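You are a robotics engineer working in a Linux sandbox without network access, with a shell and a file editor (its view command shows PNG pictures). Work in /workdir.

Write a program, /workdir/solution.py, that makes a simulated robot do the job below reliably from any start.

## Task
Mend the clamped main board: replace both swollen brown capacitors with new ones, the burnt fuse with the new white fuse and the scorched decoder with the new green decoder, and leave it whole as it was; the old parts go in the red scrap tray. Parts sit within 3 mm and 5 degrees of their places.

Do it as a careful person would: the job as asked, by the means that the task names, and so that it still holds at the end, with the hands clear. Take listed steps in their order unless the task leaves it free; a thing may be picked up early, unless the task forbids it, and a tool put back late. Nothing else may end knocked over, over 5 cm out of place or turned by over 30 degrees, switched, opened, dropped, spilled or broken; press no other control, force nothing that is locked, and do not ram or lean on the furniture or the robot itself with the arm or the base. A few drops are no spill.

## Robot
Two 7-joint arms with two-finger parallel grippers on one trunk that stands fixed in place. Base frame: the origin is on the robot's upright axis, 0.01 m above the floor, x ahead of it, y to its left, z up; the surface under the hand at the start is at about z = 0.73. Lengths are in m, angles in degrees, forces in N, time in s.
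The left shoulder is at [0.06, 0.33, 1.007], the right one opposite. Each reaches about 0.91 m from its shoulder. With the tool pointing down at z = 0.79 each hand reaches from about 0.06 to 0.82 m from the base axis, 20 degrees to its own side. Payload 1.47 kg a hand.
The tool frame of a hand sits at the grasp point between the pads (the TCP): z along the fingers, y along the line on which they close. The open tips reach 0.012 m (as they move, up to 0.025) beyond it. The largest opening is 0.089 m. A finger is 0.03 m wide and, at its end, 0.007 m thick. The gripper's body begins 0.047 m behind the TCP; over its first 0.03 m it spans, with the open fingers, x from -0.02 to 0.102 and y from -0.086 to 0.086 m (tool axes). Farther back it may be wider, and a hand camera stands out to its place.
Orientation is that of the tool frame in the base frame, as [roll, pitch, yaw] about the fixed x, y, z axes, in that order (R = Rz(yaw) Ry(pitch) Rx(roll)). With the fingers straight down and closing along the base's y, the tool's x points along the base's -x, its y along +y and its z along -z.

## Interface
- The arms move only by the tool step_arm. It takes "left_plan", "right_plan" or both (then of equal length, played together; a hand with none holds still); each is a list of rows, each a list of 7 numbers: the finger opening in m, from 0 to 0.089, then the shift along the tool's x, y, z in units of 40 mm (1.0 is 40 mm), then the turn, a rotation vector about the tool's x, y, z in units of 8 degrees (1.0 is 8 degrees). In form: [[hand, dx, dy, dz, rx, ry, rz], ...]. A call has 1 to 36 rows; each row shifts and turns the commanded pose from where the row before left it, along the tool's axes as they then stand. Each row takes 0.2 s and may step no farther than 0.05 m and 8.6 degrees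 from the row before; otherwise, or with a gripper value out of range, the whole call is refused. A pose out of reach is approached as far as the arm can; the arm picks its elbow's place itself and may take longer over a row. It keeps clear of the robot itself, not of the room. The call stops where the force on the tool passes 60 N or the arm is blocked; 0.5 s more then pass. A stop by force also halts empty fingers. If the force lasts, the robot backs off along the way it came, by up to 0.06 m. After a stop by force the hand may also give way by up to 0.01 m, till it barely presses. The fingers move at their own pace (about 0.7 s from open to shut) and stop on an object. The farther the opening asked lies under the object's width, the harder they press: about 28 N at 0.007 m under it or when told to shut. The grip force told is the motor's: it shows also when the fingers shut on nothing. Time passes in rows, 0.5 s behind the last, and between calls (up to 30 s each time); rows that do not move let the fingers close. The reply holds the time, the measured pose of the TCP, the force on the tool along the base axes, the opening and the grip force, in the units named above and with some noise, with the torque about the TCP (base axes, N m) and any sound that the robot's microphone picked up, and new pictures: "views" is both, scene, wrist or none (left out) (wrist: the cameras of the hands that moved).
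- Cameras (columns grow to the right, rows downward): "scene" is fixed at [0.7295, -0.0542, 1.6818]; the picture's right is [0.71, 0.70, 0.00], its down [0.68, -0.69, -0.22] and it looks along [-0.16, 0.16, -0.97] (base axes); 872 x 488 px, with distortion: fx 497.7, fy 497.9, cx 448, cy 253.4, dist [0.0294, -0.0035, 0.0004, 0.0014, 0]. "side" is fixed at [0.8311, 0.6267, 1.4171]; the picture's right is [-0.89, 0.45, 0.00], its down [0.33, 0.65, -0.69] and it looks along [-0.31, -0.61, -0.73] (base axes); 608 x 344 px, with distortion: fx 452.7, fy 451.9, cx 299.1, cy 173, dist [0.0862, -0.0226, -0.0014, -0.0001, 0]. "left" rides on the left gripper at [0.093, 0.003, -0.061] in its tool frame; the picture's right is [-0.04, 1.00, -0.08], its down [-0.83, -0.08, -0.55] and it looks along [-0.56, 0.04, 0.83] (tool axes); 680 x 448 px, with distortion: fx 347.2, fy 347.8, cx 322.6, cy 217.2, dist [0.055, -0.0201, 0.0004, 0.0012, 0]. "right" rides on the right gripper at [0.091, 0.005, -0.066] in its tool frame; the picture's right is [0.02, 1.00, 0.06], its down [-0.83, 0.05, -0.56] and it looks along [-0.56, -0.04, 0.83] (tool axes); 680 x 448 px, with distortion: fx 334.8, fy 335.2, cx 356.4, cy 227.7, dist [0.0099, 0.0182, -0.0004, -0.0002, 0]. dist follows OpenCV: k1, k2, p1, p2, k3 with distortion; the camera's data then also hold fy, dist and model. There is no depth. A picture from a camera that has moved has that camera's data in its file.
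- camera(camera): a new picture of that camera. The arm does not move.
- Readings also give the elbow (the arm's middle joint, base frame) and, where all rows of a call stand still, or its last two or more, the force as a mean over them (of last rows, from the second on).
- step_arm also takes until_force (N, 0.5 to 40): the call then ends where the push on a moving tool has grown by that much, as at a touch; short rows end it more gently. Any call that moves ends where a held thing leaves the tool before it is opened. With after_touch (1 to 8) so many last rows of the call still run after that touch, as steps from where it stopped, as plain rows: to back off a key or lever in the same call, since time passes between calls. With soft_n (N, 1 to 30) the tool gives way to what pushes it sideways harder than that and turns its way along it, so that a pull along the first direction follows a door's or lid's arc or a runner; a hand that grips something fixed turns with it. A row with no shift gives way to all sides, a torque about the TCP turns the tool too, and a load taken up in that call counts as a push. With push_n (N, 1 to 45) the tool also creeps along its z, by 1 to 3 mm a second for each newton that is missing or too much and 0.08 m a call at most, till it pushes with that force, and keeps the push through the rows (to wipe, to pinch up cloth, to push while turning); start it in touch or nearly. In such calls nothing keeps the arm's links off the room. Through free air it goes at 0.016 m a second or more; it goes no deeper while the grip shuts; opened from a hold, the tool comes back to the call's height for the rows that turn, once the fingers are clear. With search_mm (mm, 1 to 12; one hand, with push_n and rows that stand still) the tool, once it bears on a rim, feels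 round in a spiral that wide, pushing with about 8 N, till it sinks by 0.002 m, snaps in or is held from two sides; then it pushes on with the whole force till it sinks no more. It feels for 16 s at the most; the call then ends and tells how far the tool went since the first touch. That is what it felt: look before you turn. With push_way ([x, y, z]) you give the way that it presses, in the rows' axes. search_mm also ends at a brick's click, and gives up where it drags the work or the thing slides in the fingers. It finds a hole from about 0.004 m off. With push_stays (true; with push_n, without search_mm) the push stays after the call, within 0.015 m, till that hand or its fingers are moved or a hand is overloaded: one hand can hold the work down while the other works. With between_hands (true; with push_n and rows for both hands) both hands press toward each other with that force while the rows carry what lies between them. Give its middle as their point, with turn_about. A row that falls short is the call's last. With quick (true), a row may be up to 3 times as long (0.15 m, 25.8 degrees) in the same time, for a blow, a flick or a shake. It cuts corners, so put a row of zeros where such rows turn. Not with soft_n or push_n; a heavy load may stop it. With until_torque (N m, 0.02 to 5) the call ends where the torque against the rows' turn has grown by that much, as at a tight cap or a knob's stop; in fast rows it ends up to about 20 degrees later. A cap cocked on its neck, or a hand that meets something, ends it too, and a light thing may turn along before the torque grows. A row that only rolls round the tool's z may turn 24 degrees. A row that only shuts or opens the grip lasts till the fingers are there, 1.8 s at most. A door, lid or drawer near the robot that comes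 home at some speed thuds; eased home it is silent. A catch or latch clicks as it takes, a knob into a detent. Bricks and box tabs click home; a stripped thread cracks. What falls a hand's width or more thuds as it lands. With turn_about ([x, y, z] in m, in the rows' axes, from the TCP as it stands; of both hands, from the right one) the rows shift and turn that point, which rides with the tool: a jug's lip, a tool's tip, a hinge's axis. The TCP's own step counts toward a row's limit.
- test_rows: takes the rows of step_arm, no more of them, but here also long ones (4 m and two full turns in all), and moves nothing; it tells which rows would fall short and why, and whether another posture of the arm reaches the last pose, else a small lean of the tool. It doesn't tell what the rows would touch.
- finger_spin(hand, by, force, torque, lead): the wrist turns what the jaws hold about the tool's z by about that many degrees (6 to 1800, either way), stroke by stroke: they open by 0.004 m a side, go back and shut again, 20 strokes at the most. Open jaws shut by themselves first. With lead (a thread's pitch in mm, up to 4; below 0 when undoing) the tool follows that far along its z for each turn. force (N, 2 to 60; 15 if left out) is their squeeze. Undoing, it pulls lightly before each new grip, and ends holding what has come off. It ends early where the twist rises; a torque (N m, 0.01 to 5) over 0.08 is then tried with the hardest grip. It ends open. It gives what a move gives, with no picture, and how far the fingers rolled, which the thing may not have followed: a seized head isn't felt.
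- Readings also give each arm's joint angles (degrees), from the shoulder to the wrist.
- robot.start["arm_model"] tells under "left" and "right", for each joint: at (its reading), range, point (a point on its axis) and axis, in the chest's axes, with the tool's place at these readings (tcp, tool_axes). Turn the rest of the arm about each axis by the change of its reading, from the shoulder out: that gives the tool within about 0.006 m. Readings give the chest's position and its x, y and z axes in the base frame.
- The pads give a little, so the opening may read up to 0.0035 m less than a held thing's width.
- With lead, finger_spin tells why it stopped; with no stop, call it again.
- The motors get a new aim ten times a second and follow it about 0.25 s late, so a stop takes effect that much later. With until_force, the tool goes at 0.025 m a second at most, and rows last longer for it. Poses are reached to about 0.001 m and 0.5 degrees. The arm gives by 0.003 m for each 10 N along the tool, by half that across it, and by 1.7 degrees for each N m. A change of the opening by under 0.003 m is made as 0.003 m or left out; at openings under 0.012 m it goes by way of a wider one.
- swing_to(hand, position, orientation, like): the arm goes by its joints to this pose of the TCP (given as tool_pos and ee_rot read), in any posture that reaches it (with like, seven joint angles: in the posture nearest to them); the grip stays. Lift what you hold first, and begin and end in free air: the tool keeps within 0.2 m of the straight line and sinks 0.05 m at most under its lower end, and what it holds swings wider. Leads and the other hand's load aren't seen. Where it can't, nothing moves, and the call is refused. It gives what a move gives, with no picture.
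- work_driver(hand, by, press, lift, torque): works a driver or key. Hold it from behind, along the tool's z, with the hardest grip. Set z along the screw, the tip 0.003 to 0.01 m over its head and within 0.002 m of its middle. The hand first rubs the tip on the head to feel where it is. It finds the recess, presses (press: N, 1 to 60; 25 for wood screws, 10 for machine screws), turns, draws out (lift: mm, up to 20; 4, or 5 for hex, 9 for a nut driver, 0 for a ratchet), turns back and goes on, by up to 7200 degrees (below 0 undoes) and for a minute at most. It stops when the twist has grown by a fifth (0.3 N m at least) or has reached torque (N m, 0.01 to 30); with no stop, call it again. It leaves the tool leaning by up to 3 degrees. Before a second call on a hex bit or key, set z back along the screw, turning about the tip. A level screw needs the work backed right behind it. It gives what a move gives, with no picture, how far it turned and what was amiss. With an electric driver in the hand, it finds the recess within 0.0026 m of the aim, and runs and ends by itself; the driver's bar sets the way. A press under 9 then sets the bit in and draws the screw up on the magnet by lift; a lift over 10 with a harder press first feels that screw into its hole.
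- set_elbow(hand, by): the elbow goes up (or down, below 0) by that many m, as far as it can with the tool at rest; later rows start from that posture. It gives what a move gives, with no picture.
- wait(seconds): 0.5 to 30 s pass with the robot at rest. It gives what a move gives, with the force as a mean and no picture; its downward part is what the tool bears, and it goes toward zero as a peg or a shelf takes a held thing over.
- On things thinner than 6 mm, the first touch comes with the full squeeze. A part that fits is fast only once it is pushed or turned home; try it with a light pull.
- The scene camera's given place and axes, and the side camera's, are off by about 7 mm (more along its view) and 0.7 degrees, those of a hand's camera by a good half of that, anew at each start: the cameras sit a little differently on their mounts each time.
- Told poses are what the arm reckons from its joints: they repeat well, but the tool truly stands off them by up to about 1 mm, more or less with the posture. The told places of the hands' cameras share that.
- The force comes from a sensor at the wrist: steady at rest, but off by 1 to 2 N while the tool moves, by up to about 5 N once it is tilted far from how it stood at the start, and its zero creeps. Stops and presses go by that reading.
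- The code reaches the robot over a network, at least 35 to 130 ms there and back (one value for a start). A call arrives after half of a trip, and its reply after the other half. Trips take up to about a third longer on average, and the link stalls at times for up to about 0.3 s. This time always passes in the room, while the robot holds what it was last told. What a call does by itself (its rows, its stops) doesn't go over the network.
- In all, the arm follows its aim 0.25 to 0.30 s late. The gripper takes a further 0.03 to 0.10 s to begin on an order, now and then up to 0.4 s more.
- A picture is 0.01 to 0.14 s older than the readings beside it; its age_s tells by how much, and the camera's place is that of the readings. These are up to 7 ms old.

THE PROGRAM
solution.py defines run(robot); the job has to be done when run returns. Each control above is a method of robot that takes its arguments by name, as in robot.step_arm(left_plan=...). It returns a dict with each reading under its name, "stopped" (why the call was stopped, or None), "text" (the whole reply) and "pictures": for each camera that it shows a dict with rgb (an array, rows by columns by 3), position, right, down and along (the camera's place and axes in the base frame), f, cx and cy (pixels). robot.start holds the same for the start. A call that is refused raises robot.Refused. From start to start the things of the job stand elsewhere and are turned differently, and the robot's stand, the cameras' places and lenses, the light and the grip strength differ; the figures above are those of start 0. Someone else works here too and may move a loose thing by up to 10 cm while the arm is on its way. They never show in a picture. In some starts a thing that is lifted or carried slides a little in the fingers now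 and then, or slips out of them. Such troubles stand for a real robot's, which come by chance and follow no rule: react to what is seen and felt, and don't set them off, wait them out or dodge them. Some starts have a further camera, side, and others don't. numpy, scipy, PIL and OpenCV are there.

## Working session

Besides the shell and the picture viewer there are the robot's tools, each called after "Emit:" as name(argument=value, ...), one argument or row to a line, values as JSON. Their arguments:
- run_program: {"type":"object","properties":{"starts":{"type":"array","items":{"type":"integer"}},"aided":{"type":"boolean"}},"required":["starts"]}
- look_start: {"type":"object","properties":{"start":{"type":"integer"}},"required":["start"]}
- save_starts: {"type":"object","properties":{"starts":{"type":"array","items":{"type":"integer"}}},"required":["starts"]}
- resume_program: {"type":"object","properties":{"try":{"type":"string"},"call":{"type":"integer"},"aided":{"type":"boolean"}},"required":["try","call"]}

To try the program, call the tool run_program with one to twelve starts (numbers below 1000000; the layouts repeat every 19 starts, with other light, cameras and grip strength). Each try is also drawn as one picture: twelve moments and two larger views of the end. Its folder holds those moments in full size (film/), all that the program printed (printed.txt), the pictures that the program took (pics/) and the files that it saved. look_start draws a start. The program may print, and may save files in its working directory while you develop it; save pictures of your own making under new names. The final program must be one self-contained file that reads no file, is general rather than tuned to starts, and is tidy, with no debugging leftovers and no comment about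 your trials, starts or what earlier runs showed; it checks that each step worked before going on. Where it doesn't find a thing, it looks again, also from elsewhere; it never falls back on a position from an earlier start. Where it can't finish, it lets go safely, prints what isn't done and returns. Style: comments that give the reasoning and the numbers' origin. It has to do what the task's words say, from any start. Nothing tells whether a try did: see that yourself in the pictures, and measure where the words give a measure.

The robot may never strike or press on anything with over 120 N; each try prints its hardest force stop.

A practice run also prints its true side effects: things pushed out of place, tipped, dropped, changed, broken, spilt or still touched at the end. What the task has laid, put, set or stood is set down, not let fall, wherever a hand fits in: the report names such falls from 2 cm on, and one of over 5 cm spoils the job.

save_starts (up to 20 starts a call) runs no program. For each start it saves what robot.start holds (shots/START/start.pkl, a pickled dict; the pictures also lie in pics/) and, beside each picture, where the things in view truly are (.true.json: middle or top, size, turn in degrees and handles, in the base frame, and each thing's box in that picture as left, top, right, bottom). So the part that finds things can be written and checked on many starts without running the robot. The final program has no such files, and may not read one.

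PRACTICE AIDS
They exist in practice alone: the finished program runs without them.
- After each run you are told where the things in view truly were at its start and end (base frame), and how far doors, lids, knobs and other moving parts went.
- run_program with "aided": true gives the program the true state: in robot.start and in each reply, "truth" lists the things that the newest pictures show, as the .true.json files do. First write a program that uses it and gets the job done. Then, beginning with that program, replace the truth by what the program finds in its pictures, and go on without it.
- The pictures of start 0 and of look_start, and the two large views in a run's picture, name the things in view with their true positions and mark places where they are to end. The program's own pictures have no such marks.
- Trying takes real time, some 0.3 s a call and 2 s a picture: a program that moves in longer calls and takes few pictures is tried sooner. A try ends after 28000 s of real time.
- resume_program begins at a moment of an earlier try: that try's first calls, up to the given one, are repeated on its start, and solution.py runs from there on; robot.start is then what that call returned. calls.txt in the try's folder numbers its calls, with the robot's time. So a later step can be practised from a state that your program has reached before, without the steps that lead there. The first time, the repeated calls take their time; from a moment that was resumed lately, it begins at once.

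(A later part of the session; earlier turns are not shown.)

```bash
cd /workdir && cat src/b3_bench.py src/c_arm.py
```

```text
# ---------------------------------------------------------------- the bench

class Seat:
    """A place on the board: the kinds that come out of it and go into it, and their middle in mm."""

    def __init__(self, old, new, place):
        self.old, self.new, self.place = old, new, np.array(place) * MM
        self.holds = old


class Bench:
    """What is known of the things on the table. The board's frame lies in the middle of its top,
    with x toward the shield cover; the mat's likewise, with x toward the tray."""

    PLATE = block((-76, -45.8, -0.5), (76, 45.8, 0))
    TRAY_FLOOR, MAT_TOP, TABLE_TOP = -16.8, -19.2, -25.35
    CLAMP = (((-80, -50, MAT_TOP), (80, 50, -12)), ((-76, -46, -12), (76, 46, 0)))
    FITTINGS = (((-21, 10, 0), (-7, 24, 2.5)), ((32, -44, 0), (68, -25, 11)),                     # chip, jacks
                ((-15.5, -34.2, 0), (-9.3, -25.8, 11)), ((5.3, -34.2, 0), (11.5, -25.8, 11)),     # fuse clips
                ((-58, -26, 0), (-42, -17, 5.5)), ((-58, 18, 0), (-42, 27, 5.5)),                 # sockets
                ((21, 10, 0), (52, 17, 5.5)))
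    MAT = ((-250, -79.5, TABLE_TOP - MAT_TOP), (250, 79.5, 0))
    HOLDERS = (((-187.5, 36, 0), (-172.5, 44, 8.4)), ((-141.5, 36, 0), (-126.5, 44, 8.4)),        # pink, fixed to the mat
               ((-193.2, -21, 0), (-188.8, -9, 8.4)), ((-175.2, -21, 0), (-170.8, -9, 8.4)),
               ((-142.5, -22.2, 0), (-114.5, -15.8, 8.4)))
    TRAY = np.array([51.5, 43.5, 22]) * MM     # half its length and width, and its height

    def __init__(self):
        # Until the survey, only the height counts: the table is at about 0.73 and the clamp 3 cm high.
        self.board, self.k = shift((0.6, 0, 0.77)), 1.28
        self.capacitors = [Seat(OLD_CAPACITOR, CAPACITOR, (-50.3, y, 16.9)) for y in (22.8, -21.3)]
        self.fuse = Seat(OLD_FUSE, FUSE, (-2.2, -29.1, 7.4))
        self.decoder = Seat(OLD_DECODER, DECODER, (36.1, 13.65, 13.9))
        self.cover = Seat(COVER, COVER, (36.1, 13.65, 13.65))
        self.seats = [*self.capacitors, self.fuse, self.decoder, self.cover]
        self.mat = self.tray = self.tray_size = self.board_print = self.cover_print = None
        self.loose = []      # (kind, pose) of the parts that were last seen lying about

    def level(self, height):
        return self.board[2, 3] + height * self.k * MM

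    def boxes(self, t, corners):
        return [Box(t, *np.multiply(pair, self.k * MM)) for pair in corners]

    def seated(self, seat):
        return self.board @ shift(seat.place * self.k)

    def on_board(self, but=()):
        return self.boxes(self.board, self.FITTINGS) + [seat.holds.box(self.seated(seat), self.k)
                                                        for seat in self.seats if seat.holds and seat not in but]

    def tray_walls(self):
        x, y, z = self.tray_size
        return [Box(self.tray, (s * x, s * y, 0), corner) for s in (-1, 1)
                for corner in ((s * (x - 4 * MM), -s * y, z), (-s * x, s * (y - 4 * MM), z))]

    def fixtures(self, but=()):
        """All that stands on the mat."""
        boxes = self.boxes(self.board, self.CLAMP) + self.on_board(but)
        return boxes if self.mat is None else boxes + self.boxes(self.mat, self.HOLDERS) + self.tray_walls()

    def obstacles(self, margin=0.0, but=()):
        """All that a hand must keep off, widened by the margin, but for some seats' parts."""
        boxes = [Box(shift(self.level(self.TABLE_TOP) * Z), (-2, -2, -1), (2, 2, 0))] + self.fixtures(but)
        if self.mat is not None:
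            boxes += self.boxes(self.mat, [self.MAT])
        boxes += [kind.extent(t, self.k) for kind, t in self.loose]
        return [box.widened(margin) for box in boxes]

    def has_room(self, box):
        """Whether a box stays out of the mat and what stands on it, as far as their places are known."""
        points = box.surface(0.005)
        return all(other.distance(points).min() > -1.5 * MM for other in self.fixtures() + self.boxes(self.mat, [self.MAT]))

    def off_mat(self, points):
        return beyond(self.mat, np.multiply(self.MAT[1][:2], self.k * MM), points)

    def over_board(self, points):
        return beyond(self.board, self.PLATE.max(0)[:2] * self.k, points) < 0

    def in_tray(self, points):
        return beyond(self.tray, self.tray_size[:2], points) < -4 * MM

    def onto_ground(self, points):
        height = np.select([self.over_board(points), self.in_tray(points), self.off_mat(points) < 0],
                           [0, self.TRAY_FLOOR, self.MAT_TOP], self.TABLE_TOP)
        return points * [1, 1, 0] + np.multiply.outer(self.level(height), Z)

    def bare(self, view, points):
        """Which points of the ground are in sight, and which of them show mere mat or table."""
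        around = self.onto_ground(grid(self.mat, 0.35, 0.2, 0.01))
        samples, usable = view.ground(around, self.fixtures())
        rgb, seen = view.ground(points, self.fixtures())
        return seen, seen & (resembles(rgb, samples[usable & (self.off_mat(around) < 0)])
                             | resembles(rgb, samples[usable & (self.off_mat(around) > 0)]))

    def spot_loose(self, view, middle, half, step):
        """The likely new parts in a square of the ground, as (score, kind, pose). A part has bare
        ground round it, unlike a fold of cloth, and what is taken for one part is not used again."""
        ground = self.onto_ground(grid(shift(middle), half, half, step))
        seen, bare = (cv2.blur(np.float32(mask), (int(0.08 / step),) * 2) for mask in self.bare(view, ground))
        taken = [box.widened(1.5 * MM) for box in self.fixtures()] + [Box(self.tray, self.tray_size * [-1, -1, 0], self.tray_size)]
        taken += [kind.box(t, self.k).widened(5 * MM) for kind, t in self.loose if kind is COVER]
        found = []
        for kind, count in ((CAPACITOR, 3), (DECODER, 1), (FUSE, 2)):
            points = ground + kind.footprint[2] * self.k / 2 * Z
            rgb, free = view.ground(points, taken)
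            for score, t in kind.spot(rgb, free, points, self.k, count):
                at = np.linalg.norm(points - t[:3, 3], axis=-1).argmin()
                if score > 0.4 and bare.flat[at] > 0.5 * seen.flat[at]:
                    found.append((score, kind, t))
                    taken.append(Box(t, -self.k * kind.size * [0.55, 0.55, 0.85], self.k * kind.size * [0.55, 0.55, 0.85]))
        return found

    def spot_fallen(self, kind, view, earlier, earlier_board):
        """Likely poses of a part that has fallen since an earlier picture from the same place. This
        needs no colour of its own, so it also serves for old parts, and on the board or in the tray."""
        ground = self.onto_ground(grid(shift(self.board[:3, 3]), 0.3, 0.5, 0.0012))
        points = ground + kind.footprint[2] * self.k / 2 * Z
        crept = np.where(self.over_board(points)[..., None], apply(earlier_board @ inverse(self.board), points), points)
        emptied = [seat.old.box(self.seated(seat), self.k) for seat in self.seats if seat.old is kind and not seat.holds]
        (now, seen), (then, seen_then) = view.ground(points, self.on_board() + emptied), earlier.ground(crept)
        now, then = np.log(now + 20), np.log(then + 20)
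        now -= np.median(now - then, (0, 1))
        near = np.ones((3, 3))      # the camera comes back to within a pixel
        change = np.maximum(now - cv2.dilate(then, near), cv2.erode(then, near) - now).max(-1)
        found = best_rectangles(ramp(change, 0.06, 0.2) * (seen & seen_then), points, kind.footprint[:2] * self.k, count=3)
        return [t @ kind.lying for score, t in found if score > 0.2]


# ---------------------------------------------------------------- the arms

class Slipped(Failed):
    """A part of this kind has got away at pose t."""

    def __init__(self, kind, t):
        super().__init__("the %s has slipped away" % kind.name)
        self.kind, self.t = kind, t


class NoWay(Failed):
    """The robot refused a move."""


class Arm:
    """One arm: its kinematics, its readings, its plain moves and its feeling for forces."""

    FLANGE = 0.097      # from the wrist's last bend to the flange
    RADIUS = 0.05       # of the links

    def __init__(self, robot, name, heard):
        self.robot, self.name = robot, name
        self.heard = heard                      # the sounds since they were last cleared; both arms share them
        self.side = 1 if name == "left" else -1
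        model = robot.start["arm_model"][name]
        chest = pose(np.array(robot.start["chest axes"]).T, robot.start["chest position"])
        self.zero, self.limits = np.array(model["at"]), np.array(model["range"])
        self.pivots, self.axes = apply(chest, model["point"]), unit(np.array(model["axis"]) @ chest[:3, :3].T)
        self.tool = chest @ pose(np.array(model["tool_axes"]).T, model["tcp"])
        self.shoulder = self.pivots[0]
        self.load, self.held = None, None       # the kind of part in the hand, and its pose in the tool's frame
        self.level = None                       # the hand's attitude when it took the part
        self.read(robot.start)
        self.aim, self.grip, self.tare = self.at, min(self.width, OPEN), self.force
        self.eye = inverse(self.at) @ View(robot.start["pictures"][name]).t
        self.eye_correction = np.zeros(6)

    def read(self, reply):
        rotation = Rotation.from_euler("xyz", reply[self.name + "_ee_rot"], degrees=True).as_matrix()
        self.at = pose(rotation, reply[self.name + "_tool_pos"])
        self.force = np.array(reply[self.name + "_force"])
        self.width = reply[self.name + "_grip_width"]
        self.joints = np.array(reply[self.name + "_joint angles"])
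        self.heard.update(sound for sound in ("pop", "snap") if sound in str(reply.get("heard")))

    def forward(self, joints):
        """The tool's pose, and each joint's pivot and axis, at these joint angles."""
        t, pivots, axes = pose(), [], []
        for pivot, axis, angle in zip(self.pivots, self.axes, joints - self.zero):
            pivots.append(t[:3, :3] @ pivot + t[:3, 3])
            axes.append(t[:3, :3] @ axis)
            step = turn(axis, angle)
            step[:3, 3] = pivot - step[:3, :3] @ pivot
            t = t @ step
        return t @ self.tool, np.array(pivots), np.array(axes)

    def bones(self, joints):
        """The tool's pose, and points along the middle of the links from the elbow to the flange."""
        t, pivots, axes = self.forward(joints)
        corners = (pivots[2], pivots[3], pivots[4] - axes[4] * (axes[4] @ (pivots[4] - pivots[3])), pivots[4],
                   pivots[6] - self.FLANGE * t[:3, 2], pivots[6])
        return t, np.vstack([np.linspace(a, b, n) for a, b, n in zip(corners, corners[1:], (2, 2, 9, 2, 3))])

    def solve(self, target, joints):
        """Joint angles for a pose by damped least squares, or None. Joint 3, which swivels the
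        elbow, keeps its angle. A radian weighs as much as 0.3 m, about the hand's length."""
        joints = np.array(joints, float)
        for _ in range(25):
            t, pivots, axes = self.forward(joints)
            miss = np.r_[target[:3, 3] - t[:3, 3], 0.3 * t[:3, :3] @ np.radians(turn_between(t, target))]
            if np.linalg.norm(miss) < MM:
                joints[6] = (joints[6] + 180) % 360 - 180
                return joints
            jacobian = np.vstack([np.cross(axes, t[:3, 3] - pivots).T, 0.3 * axes.T])
            jacobian[:, 2] = 0
            step = np.degrees(jacobian.T @ np.linalg.solve(jacobian @ jacobian.T + 1e-4 * np.eye(6), miss))
            joints += step * min(1, 30 / np.abs(step[:6]).max())
            joints[:6] = np.clip(joints[:6], *self.limits[:6].T)
        return None

    def at_ease(self, joints):
        """Whether short moves are possible all round: every joint 15 degrees off its limits, and the
        elbow neither straight (23 degrees) nor so folded that the hand nears the upper arm (165)."""
        return (joints is not None and 50 < joints[3] < 154
                and np.all((joints > self.limits[:, 0] + 15) & (joints < self.limits[:, 1] - 15)))

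    def posture(self, target):
        """An easy posture for a pose, or None. The elbow is up, or swivelled a little if that keeps
        the forearm from rolling over, which would make a wide swing of the way there."""
        wrist = apply(target @ inverse(self.tool), self.pivots[6]) - self.FLANGE * target[:3, 2] - self.shoulder
        if not 0.22 < np.linalg.norm(wrist) < 0.72:     # upper arm 0.298 + forearm 0.351 + wrist offset 0.076
            return None
        for swivel, bend in itertools.product((0, 30, -30), (50, -50)):
            guess = [-self.side * (heading(wrist) + swivel), 30, self.side * swivel, 100, 0, bend, 0]
            joints = self.solve(target, guess)
            if self.at_ease(joints) and abs(joints[4]) < 100:
                return joints
        return None

    def reaches(self, target):
        return self.posture(target) is not None

    def strain(self, target):
        """A cost for a pose: 1 with the camera turned to the shoulder, at full stretch or folded up."""
        wrist = apply(target, -0.28 * Z) - self.shoulder
        return (1 - unit(wrist[:2]) @ target[:2, 0]) / 2 + ramp(abs(np.linalg.norm(wrist) - 0.51), 0.09, 0.22)

    def rows(self, targets, step):
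        """Rows along straight lines through the targets, within the limits of a row."""
        rows, last = [], self.aim
        for target in targets:
            way, spin = target[:3, 3] - last[:3, 3], turn_between(last, target)
            count = int(max(1, np.ceil(np.linalg.norm(way) / step - 1e-6), np.ceil(np.linalg.norm(spin) / 8)))
            for i in range(count):
                axes = blend(last, target, i / count)[:3, :3]
                rows.append([float(v) for v in (self.grip, *(way @ axes / count / 0.04), *(spin / count / 8))])
            last = target
        return rows

    def order(self, control, **arguments):
        """Make a call, take its readings, and give the reason why it was stopped, if it was."""
        try:
            reply = control(**arguments)
        except self.robot.Refused as refusal:
            raise NoWay("a move of the %s arm was refused (%s)" % (self.name, refusal))
        self.read(reply)
        stopped = reply["stopped"] or ""
        if self.load and (self.width < 2 * MM or "left the tool" in stopped):
            lost, self.load, self.aim = self.load, None, self.at
            raise Slipped(lost, self.at @ self.held)
        return stopped

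    def move(self, *targets, step=0.03, loaded=False, **options):
        """Go through the targets on straight lines. True if a touch (until_force) ended the move."""
        rows = self.rows(targets, step)
        for first in range(0, len(rows), 36):
            stopped = self.order(self.robot.step_arm, **{self.name + "_plan": rows[first:first + 36]}, **options)
            if stopped:
                break
        distance, angle = apart(self.at, targets[-1])
        short = not loaded and (distance > (8 + np.linalg.norm(self.force)) * MM or angle > 6)
        self.aim = self.at if stopped or short else targets[-1]
        touched = "as much as was asked" in stopped
        if (stopped or short) and not touched:
            raise Failed("the %s arm did not get there (%s)" % (self.name, stopped or "out of reach"))
        return touched

    def move_by(self, way, **options):
        return self.move(shift(way) @ self.aim, **options)

    def swing(self, target, joints, halvings=3):
        """Go to a pose by the joints. A swing that the robot refuses is made in halves, and a short
        piece that it still refuses on a straight line."""
        angles = Rotation.from_matrix(target[:3, :3]).as_euler("xyz", degrees=True)
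        try:
            stopped = self.order(self.robot.swing_to, hand=self.name, position=target[:3, 3].tolist(),
                                 orientation=angles.tolist(), like=joints.tolist())
        except NoWay:
            if not halvings:
                self.move(target)
                return
            middle = (self.joints + joints) / 2
            self.swing(self.forward(middle)[0], middle, halvings - 1)
            self.swing(target, joints, halvings - 1)
            return
        self.aim = self.at if stopped else target
        if stopped:
            raise Failed("the %s arm was stopped (%s)" % (self.name, stopped))

    def settle(self, target):
        """Go to a pose exactly. Friction in the joints leaves a plain move a millimetre short; a
        shake that dies away frees them. What error is left is halved, lest it be overcorrected."""
        shake = (0, 1.6, 1.6, -1.2, -1.2, 0.9, 0.9, -0.6, -0.6, 0.3, 0.3, 0)
        for _ in range(4):
            self.move(*[shift(np.full(3, off * MM)) @ target for off in shake], step=0.012)
            error = np.linalg.norm((self.at[:3, 3] - target[:3, 3]) * [1, 1, 0.4])
            if error < 0.5 * MM and apart(self.at, target)[1] < 0.7:
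                return
            self.aim = blend(target, self.at, 0.5 if error < 2 * MM else 0.9)

        self.load, self.grip = None, float(min(opening, OPEN))
        self.move(self.aim)

    def close_on(self, kind, t, width):
        """Shut the fingers on a part at pose t. The pads may give by 3.5 mm."""
        opening, self.tare = self.grip, self.force
        self.set_grip(0)
        if abs(self.width - width) > 3.5 * MM:
            self.set_grip(opening)
            raise Failed("the %s hand missed the %s" % (self.name, kind.name))
        self.load, self.held, self.level = kind, inverse(self.at) @ t, self.at
        self.held[1, 3] = 0      # the pads centre it

    def touch(self, way):
        """Feel along a way at 10 mm/s; True if something is met. 3 N is just above the error of
        the force while the tool moves."""
        self.tare = self.force
        return self.move_by(way, step=2 * MM, until_force=3)

    def give(self):
        """How far the tool yields to a force: 0.7 mm/N, and as the arm turns about its shoulder,
        0.4 mm/N more at right angles to it."""
        out = unit((self.at[:3, 3] - self.shoulder) * [1, 1, 0])
        return (0.7 * np.eye(3) + 0.4 * (np.outer(out, Z) + np.outer(Z, out))) * MM

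    def bear(self, force):
        """In touch, press down with that force (or pull, below 0) and not sideways."""
        self.move_by(0.9 * self.give() @ (self.force - self.tare - force * Z), loaded=True)

    def press(self, force):
        """Bear down, also hard. From 30 N on the tool lags so far behind a plain move that the arm
        counts as blocked, so there the robot's own push does it, along the way that the arm gives."""
        if force < 27:
            self.bear(force)
            return
        way = -unit(self.give() @ Z)
        stopped = self.order(self.robot.step_arm, **{self.name + "_plan": self.rows([self.aim] * 8, 1)},
                             push_n=float(-force * way[2]), push_way=(way @ self.aim[:3, :3]).tolist())
        self.aim = self.at if stopped else shift(self.give() @ (self.tare - self.force)) @ self.at

    def relax(self):
        """Take the force off; the second step takes what the first has left."""
        for _ in range(2):
            self.bear(0)
        self.aim = self.at

    def wiggle(self):
        """In touch, circle twice by a millimetre, so that friction lets prongs slide into their slots."""
        circle = [shift(apply(turn(Z, angle), MM * X)) @ self.aim for angle in range(0, 720, 60)]
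        self.move(*circle, self.aim, loaded=True)
```

```bash
cd /workdir && sed -n 1,420p src/d_job.py
```

```text
# ---------------------------------------------------------------- moving about and looking

HOVER = 0.045       # clears the tallest parts on the board, which stand 37 mm high
ROOM = 0.02         # what a travelling arm keeps free round itself
DETOURS = ((0, 0), (0.03, 0.02), (0, 0.07), (0.06, 0.04), (0.02, 0.14), (0.1, 0.08), (0.16, 0.14))     # up, aside
PLAY = 0.014        # open fingers leave 7 mm on each side of a part


class Workplace:
    """The two arms over the bench: getting about, and finding where things are."""

    def __init__(self, robot):
        self.robot, self.bench, self.heard = robot, Bench(), set()
        self.arms = [Arm(robot, name, self.heard) for name in ("left", "right")]
        self.stock = None       # a picture from before the present step, and the board's pose in it

    def other(self, arm):
        return self.arms[arm is self.arms[0]]

    def nearest(self, point):
        return min(self.arms, key=lambda arm: np.linalg.norm(point - arm.shoulder))

    def load_boxes(self, arm):
        return [arm.load.box(arm.at @ arm.held, self.bench.k)] if arm.load else []

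    def skin(self, arm):
        """Points on a hand and on what it holds, in the tool's frame."""
        load = [arm.load.box(arm.held, self.bench.k).surface(0.008)] if arm.load else []
        return np.vstack([hand_skin(round(arm.width, 3)), *load])

    def park(self, arm):
        """Out of the cameras' way and the other arm's: in front of its shoulder, a hand's length up."""
        place = pose(pointing_down(0), (0.35, arm.side * 0.38, 0.97))
        if apart(arm.aim, place)[0] > 0.01:
            self.travel(arm, place, alone=False)

    def room(self, arm, postures):
        """How far an arm in these postures stays from the things on the bench, and from the other arm."""
        other, skin = self.other(arm), self.skin(arm)
        tools, bones = zip(*map(arm.bones, postures))
        skin, bones = np.vstack([apply(t, skin) for t in tools]), np.vstack(bones)
        low = skin[skin[:, 2] < self.bench.level(0) + 0.06]
        near = skin[np.linalg.norm(skin - apply(other.at, -0.1 * Z), axis=1) < 0.25]
        hand, links = hand_boxes(other.at, other.width) + self.load_boxes(other), other.bones(other.joints)[1]
        return np.array([min(box.distance(low).min(initial=1) for box in self.bench.obstacles()),
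                         min(*(box.distance(near).min(initial=1) for box in hand),
                             *(box.distance(bones).min() - arm.RADIUS for box in hand),
                             cdist(skin, links).min() - arm.RADIUS, cdist(bones, links).min() - 2 * arm.RADIUS)])

    def lack(self, arm, postures, wanted=ROOM):
        """By how much an arm in these postures has less room than is wanted."""
        return np.maximum(wanted - self.room(arm, postures), 0).sum()

    def exits(self, arm, t, joints):
        """The ways from a pose into free air, as (length, lack of room, poses, last posture). Each
        rises, fully or just off the work, and then goes on upward and to the arm's own side."""
        lift = max(0, self.bench.level(0) + HOVER + ROOM - apply(t, self.skin(arm))[:, 2].min())
        home = unit((arm.shoulder + 0.3 * X - t[:3, 3]) * [1, 1, 0])
        wanted = np.minimum(self.room(arm, [joints]) - 2 * MM, ROOM)
        for first, (higher, aside) in itertools.product(sorted({lift, min(lift, 0.012)}, reverse=True), DETOURS):
            poses = [shift(first * Z) @ t, shift((lift + higher) * Z + aside * home) @ t]
            corner, last = (arm.solve(target, joints) for target in poses)
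            if corner is not None and last is not None and min(corner[3], last[3]) > 35:      # elbow not straight
                yield higher + aside, self.lack(arm, [(joints + corner) / 2, *np.linspace(corner, last, 4)], wanted), poses, last

    def travel(self, arm, target, alone=True):
        """Go to a pose in free air: up, across by the joints, and down, by the shortest way that has
        room; a millimetre of room is worth 5 cm of way. Unless both hands work together, the other parks."""
        if alone:
            self.park(self.other(arm))
        here, there, joints = arm.solve(arm.aim, arm.joints), arm.solve(target, arm.joints), arm.posture(target)
        if joints is None:
            raise Failed("a place is out of the %s arm's reach" % arm.name)
        if here is None:
            here = arm.joints
        distance, angle = apart(arm.aim, target)
        if distance < 0.15 and angle < 25 and arm.at_ease(there) and not self.lack(arm, np.linspace(here, there, 6), 4 * MM):
            arm.move(target)
            return
        ups = [*self.exits(arm, arm.aim, here), (0.5, 0, [arm.aim], here)]       # a stretched arm cannot rise
        downs = [*self.exits(arm, target, joints), (0.5, 0, [target], joints)]
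        ways = sorted(((a[0] + b[0] + 50 * (a[1] + b[1]), a, b) for a in ups for b in downs), key=lambda way: way[0])
        best = (50 * 1.5 * ROOM, None, None)
        for cost, up, down in ways[:60]:
            if cost < best[0]:
                cost += 50 * self.lack(arm, np.linspace(up[3], down[3], 12)[1:-1])
                best = min(best, (cost, up, down), key=lambda way: way[0])
        _, up, down = best
        if up is None:
            raise NoWay("no way was found for the %s arm" % arm.name)
        if apart(arm.aim, up[2][-1])[0] > 4 * MM:
            arm.move(*up[2])
        arm.swing(down[2][-1], down[3])
        if apart(arm.aim, target)[0] > 0.1 * MM:
            arm.move(down[2][0], target)

    def look(self, arm=None):
        """A picture from a hand's camera, or from the scene camera. The former also tells where the
        hand has come to rest since its last readings."""
        name = arm.name if arm else "scene"
        picture = self.robot.camera(camera=name)["pictures"][name]
        if arm:
            arm.at = View(picture).t @ inverse(arm.eye)
        hands = [box for a in self.arms for box in hand_boxes(a.at, a.width)[:-2 if a is arm else None]]
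        return View(picture, hands, arm.eye_correction if arm else np.zeros(6))

    def look_at(self, arm, point, distance, yaw=0, tilt=34):
        """A picture with the point a little above its middle, clear of the fingers. At a tilt of 34
        degrees the camera looks straight down; what is too far or near for that is viewed at a slant."""
        boxes = self.bench.obstacles()
        for slant, share, farther in itertools.product((0, -10, 10, -20, 20, -30, 30), (1, 0.7, 0.4, 0), (1, 1.2)):
            attitude = pointing_down(heading(point - arm.shoulder) + yaw * share, tilt + slant)
            target = placed(attitude, apply(arm.eye, np.array([0, -0.15, 1]) * distance * farther), point)
            if hand_clear(target, arm.width, boxes, 0.045 if arm.load else 0.02) and arm.reaches(target):
                self.travel(arm, target)
                return self.look(arm)
        raise Failed("a place could not be viewed")

    def watch(self, arm, point):
        """Post the other hand so that its camera sees a point below this hand from the side, where
        this hand's own camera cannot tell near from high. If it cannot get there, one camera has to do."""
        watcher, options = self.other(arm), []
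        boxes = self.bench.obstacles() + hand_boxes(arm.at, arm.width)
        busy = boxes + [box for z in (-0.02, 0.03) for box in hand_boxes(shift(z * Z) @ arm.at, arm.width + PLAY)]
        sides = unit([0.75 * Z + side * arm.at[:3, 1] for side in (-1, 1)])       # just under the hand's links
        for yaw, tilt, roll, aside, distance in itertools.product(range(-90, 91, 30), (-15, 10, 35, 60), (0, 25, -25, 45, -45),
                                                                  (0, 0.45, -0.45), (0.17, 0.2, 0.24)):
            attitude = pointing_down(heading(point - watcher.shoulder) + yaw, tilt, roll)
            t = placed(attitude, apply(watcher.eye, unit([aside, -0.25, 1]) * distance), point)
            eye = apply(t, watcher.eye[:3, 3])
            askew = np.arccos((sides @ unit(eye - point)).max())
            options.append((2 * askew + watcher.strain(t) + 8 * distance + abs(roll) / 200, t, eye))
        posts = (t for _, t, eye in sorted(options, key=lambda option: option[0])
                 if not any(box.widened(4 * MM).between(eye, point) for box in boxes if box.distance(point) > 6 * MM)
                 and hand_clear(t, watcher.width, busy, ROOM) and watcher.reaches(t)
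                 and self.room(watcher, [watcher.posture(t)])[1] > 2 * ROOM)
        for t in itertools.islice(posts, 0, 15, 3):
            with suppress(Failed):
                self.travel(watcher, t, alone=False)
                return

    def spot_board(self, view, middle, half):
        """Take the board's rough place from the biggest green rectangle in a view, if there is one.
        The grey cover and the brown capacitors tell its ends apart."""
        bench = self.bench
        points = grid(shift([*middle[:2], bench.level(0)]), half, half, 0.004)
        rgb, seen = view.ground(points)
        score, t = best_rectangles(ramp(green(rgb), 0.3, 0.6) * seen, points, np.ptp(bench.PLATE, axis=0)[:2] * bench.k,
                                   angles=range(0, 180, 3))[0]
        if score < 0.4:
            return False
        tops = np.vstack([grid(shift(seat.place + seat.old.size[2] / 2 * Z), *seat.old.size[:2] / 2, 0.003).reshape(-1, 3)
                          for seat in (*bench.capacitors, bench.cover)]) * bench.k
        if bench.board_print is None:
            bench.board = min((t, t @ turn(Z, 180)), key=lambda t: green(view.colours(view.project(apply(t, tops)))).mean())
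        else:
            bench.board = min((t, t @ turn(Z, 180)), key=lambda t: apart(t, bench.board)[1])
        return True

    def find_board(self, arm):
        """Find the board roughly and give a picture of it from above."""
        ahead = np.array([0.6, 0, self.bench.level(0)])      # the middle of what both arms reach
        for first_look in (self.look, lambda: self.look_at(arm, ahead, 0.38)):
            if self.spot_board(first_look(), ahead, 0.4):
                view = self.look_at(arm, self.bench.board[:3, 3], 0.27)
                if self.spot_board(view, self.bench.board[:3, 3], 0.2):
                    return view
        raise Failed("the main board was not found")

    def calibrate(self, arm):
        """Find how the camera truly sits on a hand, together with the board's pose and scale: the
        hand's own fingers and the board's outline must fit in pictures from all sides."""
        bench, shots = self.bench, []
        for distance, yaw, tilt, opening in ((0.21, -80, 34, 0.02), (0.2, -30, 5, 0.05), (0.21, 0, 55, OPEN),
                                             (0.2, 30, 10, 0.02), (0.21, 80, 34, OPEN)):
            arm.set_grip(opening)
            shots.append((self.look_at(arm, bench.board[:3, 3], distance, yaw, tilt), arm.at, arm.width))
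        correction = np.zeros(6)

        def corrected(view, place):
            return lambda x: view.t @ inverse(view.t @ nudge(correction + x[:6])) @ place(x)

        def board(x):
            return bench.board @ nudge([*x[6:9], 0, 0, x[9]])

        fingers = [Finger(view, width, side, corrected(view, lambda x, at=at: at))
                   for view, at, width in shots for side in (-1, 1)]
        plates = [Outline(view, bench.PLATE, green, corrected(view, lambda x: scaled(board(x), bench.k + x[10])))
                  for view, _, _ in shots]
        correction = fit(fingers, (4, 4, 6, 0.3, 0.3, 0.3), (24, 12, 6, 3, 2))[0]
        x, support = fit(fingers + plates, (4, 4, 6, 0.5, 0.5, 0.5, 10, 10, 10, 3, 0.04), (20, 12, 6, 3, 2, 2))
        if support < 0.45:
            raise Failed("the %s camera's pictures of the board do not agree" % arm.name)
        arm.eye_correction, bench.board, bench.k = correction + x[:6], board(x), bench.k + x[10]
        for view, _, _ in shots:
            view.t = view.t @ nudge(arm.eye_correction)
        return [(view, scaled(bench.board, bench.k)) for view, _, _ in shots]

    def overview(self, arm, x=0.07, y=0.18):
        """A wide picture of the bench, so far beyond the board and to this arm's side of it."""
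        middle = self.bench.board[:3, 3] + [x, y * arm.side, 0]
        return self.look_at(arm, middle, 0.36, -heading(middle - arm.shoulder), 40)

    def find_tray(self, views):
        bench = self.bench
        points = grid(shift([*bench.board[:2, 3], bench.level(bench.MAT_TOP)]), 0.3, 0.5, 0.004)
        rgb, seen = map(np.array, zip(*(view.ground(points) for view in views)))
        size = bench.TRAY * bench.k if bench.tray is None else bench.tray_size
        score, t = best_rectangles((red(rgb) * seen).sum(0) / np.maximum(seen.sum(0), 1), points, 2 * size[:2],
                                   angles=range(0, 180, 5))[0]
        solid = Box(pose(), size * [-1, -1, 0], size).corners()
        x, support = fit([Outline(view, solid, red, lambda x: t @ nudge(x) @ np.diag([1 + x[6], 1 + x[7], 1, 1]), 0.3)
                          for view in views], (8, 8, 0.5, 0.1, 0.1, 5, 0.05, 0.05), (15, 8, 4, 3))
        if score < 0.3 or support < 0.35:
            raise Failed("the scrap tray was not found")
        bench.tray, bench.tray_size = t @ nudge(x), size * [1 + x[6], 1 + x[7], 1]

    def look_at_tray(self, arm):
        """Bring the tray's pose up to date and give a picture of it."""
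        for distance in (0.26, 0.36):
            view = self.look_at(arm, self.bench.tray[:3, 3], distance)
            view.hands += self.load_boxes(arm)
            with suppress(Failed):
                self.find_tray([view])
                return view
        raise Failed("the scrap tray was not found again")

    def find_mat(self, views):
        bench = self.bench
        points = grid(shift([*bench.board[:2, 3], bench.level(bench.MAT_TOP)]), 0.25, 0.5, 0.004)
        standing = bench.fixtures() + [Box(bench.tray, bench.tray_size * [-1, -1, 0], bench.tray_size)]
        rgb, seen = map(np.array, zip(*(view.ground(points, standing) for view in views)))
        likeness = ((cool(rgb) * seen).sum(0) + 0.007) / (seen.sum(0) + 0.01)       # what is hidden is likely mat
        _, t = best_rectangles(likeness, points, np.multiply(bench.MAT[1][:2], 2 * bench.k * MM), angles=range(50, 131, 2))[0]
        if apply(inverse(t), bench.tray[:3, 3])[0] < 0:
            t = t @ turn(Z, 180)

        def place(x):
            return scaled(t @ nudge(x), bench.k)

        edges = [Outline(view, block(*bench.MAT) * [1, 1, 0.02], cool, place, 0.5, standing) for view in views]
        t = t @ nudge(fit(edges, (15, 8, 0.05, 0.01, 0.01, 3), (20, 10, 5, 3))[0])
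        holders = [Outline(view, block(*corners), red, place, 0.5) for view in views for corners in bench.HOLDERS]
        x, support = fit(edges + holders, (3, 3, 0.05, 0.01, 0.01, 1), (4, 3, 2))
        if support < 0.3:
            raise Failed("the mat was not found")
        bench.mat = t @ nudge(x)

    def survey(self):
        """Learn the cameras' places, the board with its print, the tray and the mat."""
        bench = self.bench = Bench()
        for arm in self.arms:
            arm.eye_correction = np.zeros(6)
            self.park(arm)
        self.find_board(self.arms[0])
        sightings, overviews = [], []
        for arm in self.arms:
            sightings += self.calibrate(arm)
            overviews.append(self.overview(arm))
        bench.board[2, 3] = np.mean([t[2, 3] for _, t in sightings])
        bench.k = np.mean([t[2, 2] for _, t in sightings])
        bench.board_print = Print(sightings, 0.074, 0.044, bench.on_board())
        lid = shift(bench.cover.place + COVER.size[2] / 2 * Z)
        bench.cover_print = Print([(view, t @ lid) for view, t in sightings], *COVER.size[:2] / 2 - 2 * MM)
        self.find_tray(overviews)
        self.find_mat(overviews)
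        for view in overviews:
            self.note_loose(view, view.t[:3, 3] + 0.35 * view.t[:3, 2], 0.33, 0.0014)

    def register(self, seat, *views):
        """Bring the board's pose up to date from its print in the first view, for it creeps on the
        mat as it is worked on. The fit is best at the seat, and it takes in that arm's own error
        there. Each view's camera is then set so that it sees the board in just that pose."""
        bench, found = self.bench, []
        behind = bench.on_board() + [box for arm in self.arms for box in self.load_boxes(arm)]
        for view in views:
            rough = bench.board_print.search(view, scaled(bench.board, bench.k), 0.03, range(-10, 11, 2), behind)
            patches = Patches(view, bench.board_print, lambda x: rough @ nudge(x), seat.place, behind)
            x, support = fit([patches], (2.5, 2.5, 2, 0.5, 0.5, 2), (8, 3, 2))
            if support < 0.3:
                return False
            found.append(scaled(rough @ nudge(x), 1 / bench.k))
        foot = seat.place * [1, 1, 0] * bench.k
        bench.board = placed(turn(Z, heading(found[0][:3, 0])), foot, np.r_[apply(found[0], foot)[:2], bench.level(0)])
        for view, t in zip(views, found):
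            view.t = bench.board @ inverse(t) @ view.t
        return True

    def hover(self, arm, seat, t):
        """Go over a pose that is given in the board's frame, look where the board is now, and give
        that pose in the base frame."""
        bench = self.bench
        self.travel(arm, shift(HOVER * Z) @ bench.board @ t, alone=False)
        if not (self.register(seat, self.look(arm)) or self.register(seat, self.look_at(arm, bench.board[:3, 3], 0.22))
                or self.register(seat, self.find_board(arm))):
            raise Failed("the board's print was not recognised")
        if apart(arm.aim, shift(HOVER * Z) @ bench.board @ t)[0] > 5 * MM:
            self.travel(arm, shift(HOVER * Z) @ bench.board @ t, alone=False)
        return bench.board @ t

    def note_loose(self, view, middle, half, step):
        """Note the new parts that a view shows in a square, in place of those noted there before."""
        bench = self.bench
        found = [(kind, t) for _, kind, t in sorted(bench.spot_loose(view, middle, half, step), key=lambda f: -f[0])]

        def outdated(kind, t):
            inside = np.abs(t[:2, 3] - middle[:2]).max() < half - 0.015 and view.sees(t[None, :3, 3], bench.fixtures())[0]
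            return kind in (CAPACITOR, DECODER, FUSE) and (inside or any(apart(t, new)[0] < 0.015 for _, new in found))

        bench.loose = found + [entry for entry in bench.loose if not outdated(*entry)]

    def take_note(self, kind, near, within):
        """Take the nearest part of a kind off the list of loose parts and give its pose, or None."""
        loose = self.bench.loose
        distance, index = min(((np.linalg.norm(t[:2, 3] - near[:2]), i) for i, (other, t) in enumerate(loose)
                               if other is kind), default=(np.inf, 0))
        return loose.pop(index)[1] if distance < within else None

    def examine(self, kind, guess, by_colour=True):
        """The exact pose of a part that seems to lie at a guessed pose, from two close-ups, or None.
        One that is known by its colour is also found if it has been moved."""
        bench, place = self.bench, guess[:3, 3]
        arm = self.nearest(place)
        if arm.grip < OPEN:
            arm.set_grip(OPEN)
        views = [self.look_at(arm, place, 0.2)]
        if by_colour:
            self.note_loose(views[0], place, 0.13, 0.001)
            guess = self.take_note(kind, place, 0.12)
            if guess is None:
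                return None
        along = kind.rest_frame(guess)[:3, 0] * 0.09        # this view shows an end
        beside = min((guess[:3, 3] + along, guess[:3, 3] - along), key=lambda p: abs(np.linalg.norm(p - arm.shoulder) - 0.65))
        views.append(self.look_at(arm, beside, 0.2))
        t, support = measure_loose(kind, views, guess, bench.k, bench.fixtures())
        if support < 0.55:
            return None
        # Two pictures tell height and lean poorly, so the part is taken to lie flat if that fits as well.
        middle = bench.onto_ground(t[:3, 3]) + kind.footprint[2] * bench.k / 2 * Z
        flat = pose(turn(Z, heading(kind.rest_frame(t)[:3, 0])), middle) @ kind.lying
        flat, flat_support = kind.refine(views, flat, bench.k, bench.fixtures(), (2, 2, 0.02, 0.02, 0.02, 4))
        if flat_support > support - 0.1 and bench.has_room(kind.box(flat, bench.k)):
            t = flat
        return t @ key_turn(kind, [(view, t) for view in views], bench.k) if kind.prongs else t

    def take_stock(self):
        """Keep a picture of the board and the tray, so that a part that falls later shows as a change."""
        view = self.overview(self.nearest(self.bench.tray[:3, 3]), 0.02, 0.08)
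        self.register(self.bench.fuse, view)
        self.stock = view, self.bench.board

    def guesses(self, kind):
        """Where to look for a loose part, as (pose, whether its colour shows it there): where one
        was last seen, then where something has changed, then all over the bench."""
        bench, (left, right) = self.bench, self.arms
        new = kind in (CAPACITOR, DECODER, FUSE)
        yield from [(t, new) for other, t in bench.loose if other is kind][:3]
        earlier = self.stock
        self.take_stock()
        view, self.stock = self.stock[0], earlier
        for t in bench.spot_fallen(kind, view, *earlier):
            yield t, new and not (bench.over_board(t[:3, 3]) or bench.in_tray(t[:3, 3]))
        for arm, x, y in ((left, 0.07, 0.18), (right, 0.07, 0.18), (left, -0.12, 0.05), (right, 0.14, -0.05)) * new:
            view = self.overview(arm, x, y)
            self.note_loose(view, view.t[:3, 3] + 0.35 * view.t[:3, 2], 0.33, 0.0014)
            yield from [(t, True) for other, t in bench.loose if other is kind][:3]

    def find(self, kind):
        """The exact pose of a loose part, which is taken off the list."""
        if kind is COVER:
            return self.find_cover()
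        for guess, by_colour in self.guesses(kind):
            t = self.examine(kind, guess, by_colour)
            if t is not None:
                self.take_note(kind, t[:3, 3], 0.012)
                return t
        raise Failed("no %s was found" % kind.name)

    def find_cover(self):
        """The pose of the cover that was set aside, by the print on its top."""
        bench, lid = self.bench, shift(COVER.size[2] / 2 * Z)
        last = next((t for kind, t in bench.loose if kind is COVER), bench.seated(bench.cover))
        for distance, within, angles in ((0.2, 0.02, range(-12, 13, 4)), (0.28, 0.11, range(0, 360, 5)), (0.2, 0.02, range(0, 360, 5))):
            last = pose(turn(Z, heading(last[:3, 0])), bench.onto_ground(last[:3, 3]) + lid[:3, 3] * bench.k)
            view = self.look_at(self.nearest(last[:3, 3]), last[:3, 3], distance)
            rough = scaled(bench.cover_print.search(view, scaled(last, bench.k) @ lid, within, angles) @ inverse(lid), 1 / bench.k)
            x, support = fit([Patches(view, bench.cover_print, lambda x: scaled(rough @ nudge(x), bench.k) @ lid)],
                             (3, 3, 0.05, 0.05, 0.05, 4), (6, 3, 2))
            if support > 0.3:
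                last = rough @ nudge(x)
                if distance < 0.25:
                    self.take_note(COVER, last[:3, 3], 1)
                    return last
        raise Failed("the shield cover was not found")


# ---------------------------------------------------------------- the repair


class Repair(Workplace):
    """The steps of the job."""

    def seat_grips(self, arm, seat):
        """The grips with which an arm can work at a seat, in the part's frame, the best first."""
        bench = self.bench
        seated, boxes = bench.seated(seat), bench.obstacles(0.5 * MM, but=[seat])
        for grip in sorted(seat.new.seat_grips(bench.k), key=lambda grip: grip.cost + arm.strain(seated @ grip.t)):
            if grip.on(seated).clear(boxes, PLAY) and arm.reaches(shift((HOVER + 0.02) * Z) @ seated @ grip.t):
                yield grip

    def plan_pull(self, arm, seat):
        """A grip on the seated part, and a pose in the board's frame in which the other hand's shut
        fingers hold the board down. The closer they are to the part, the less it can lever the board up."""
        bench, helper = self.bench, self.other(arm)
        boxes, seated = bench.obstacles(2 * MM), bench.seated(seat)
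        foot = np.multiply(bench.CLAMP[0][1][:2], MM)
        ahead = (heading(bench.board[:3, 0]) + 45) % 90 - 45
        presses = []
```

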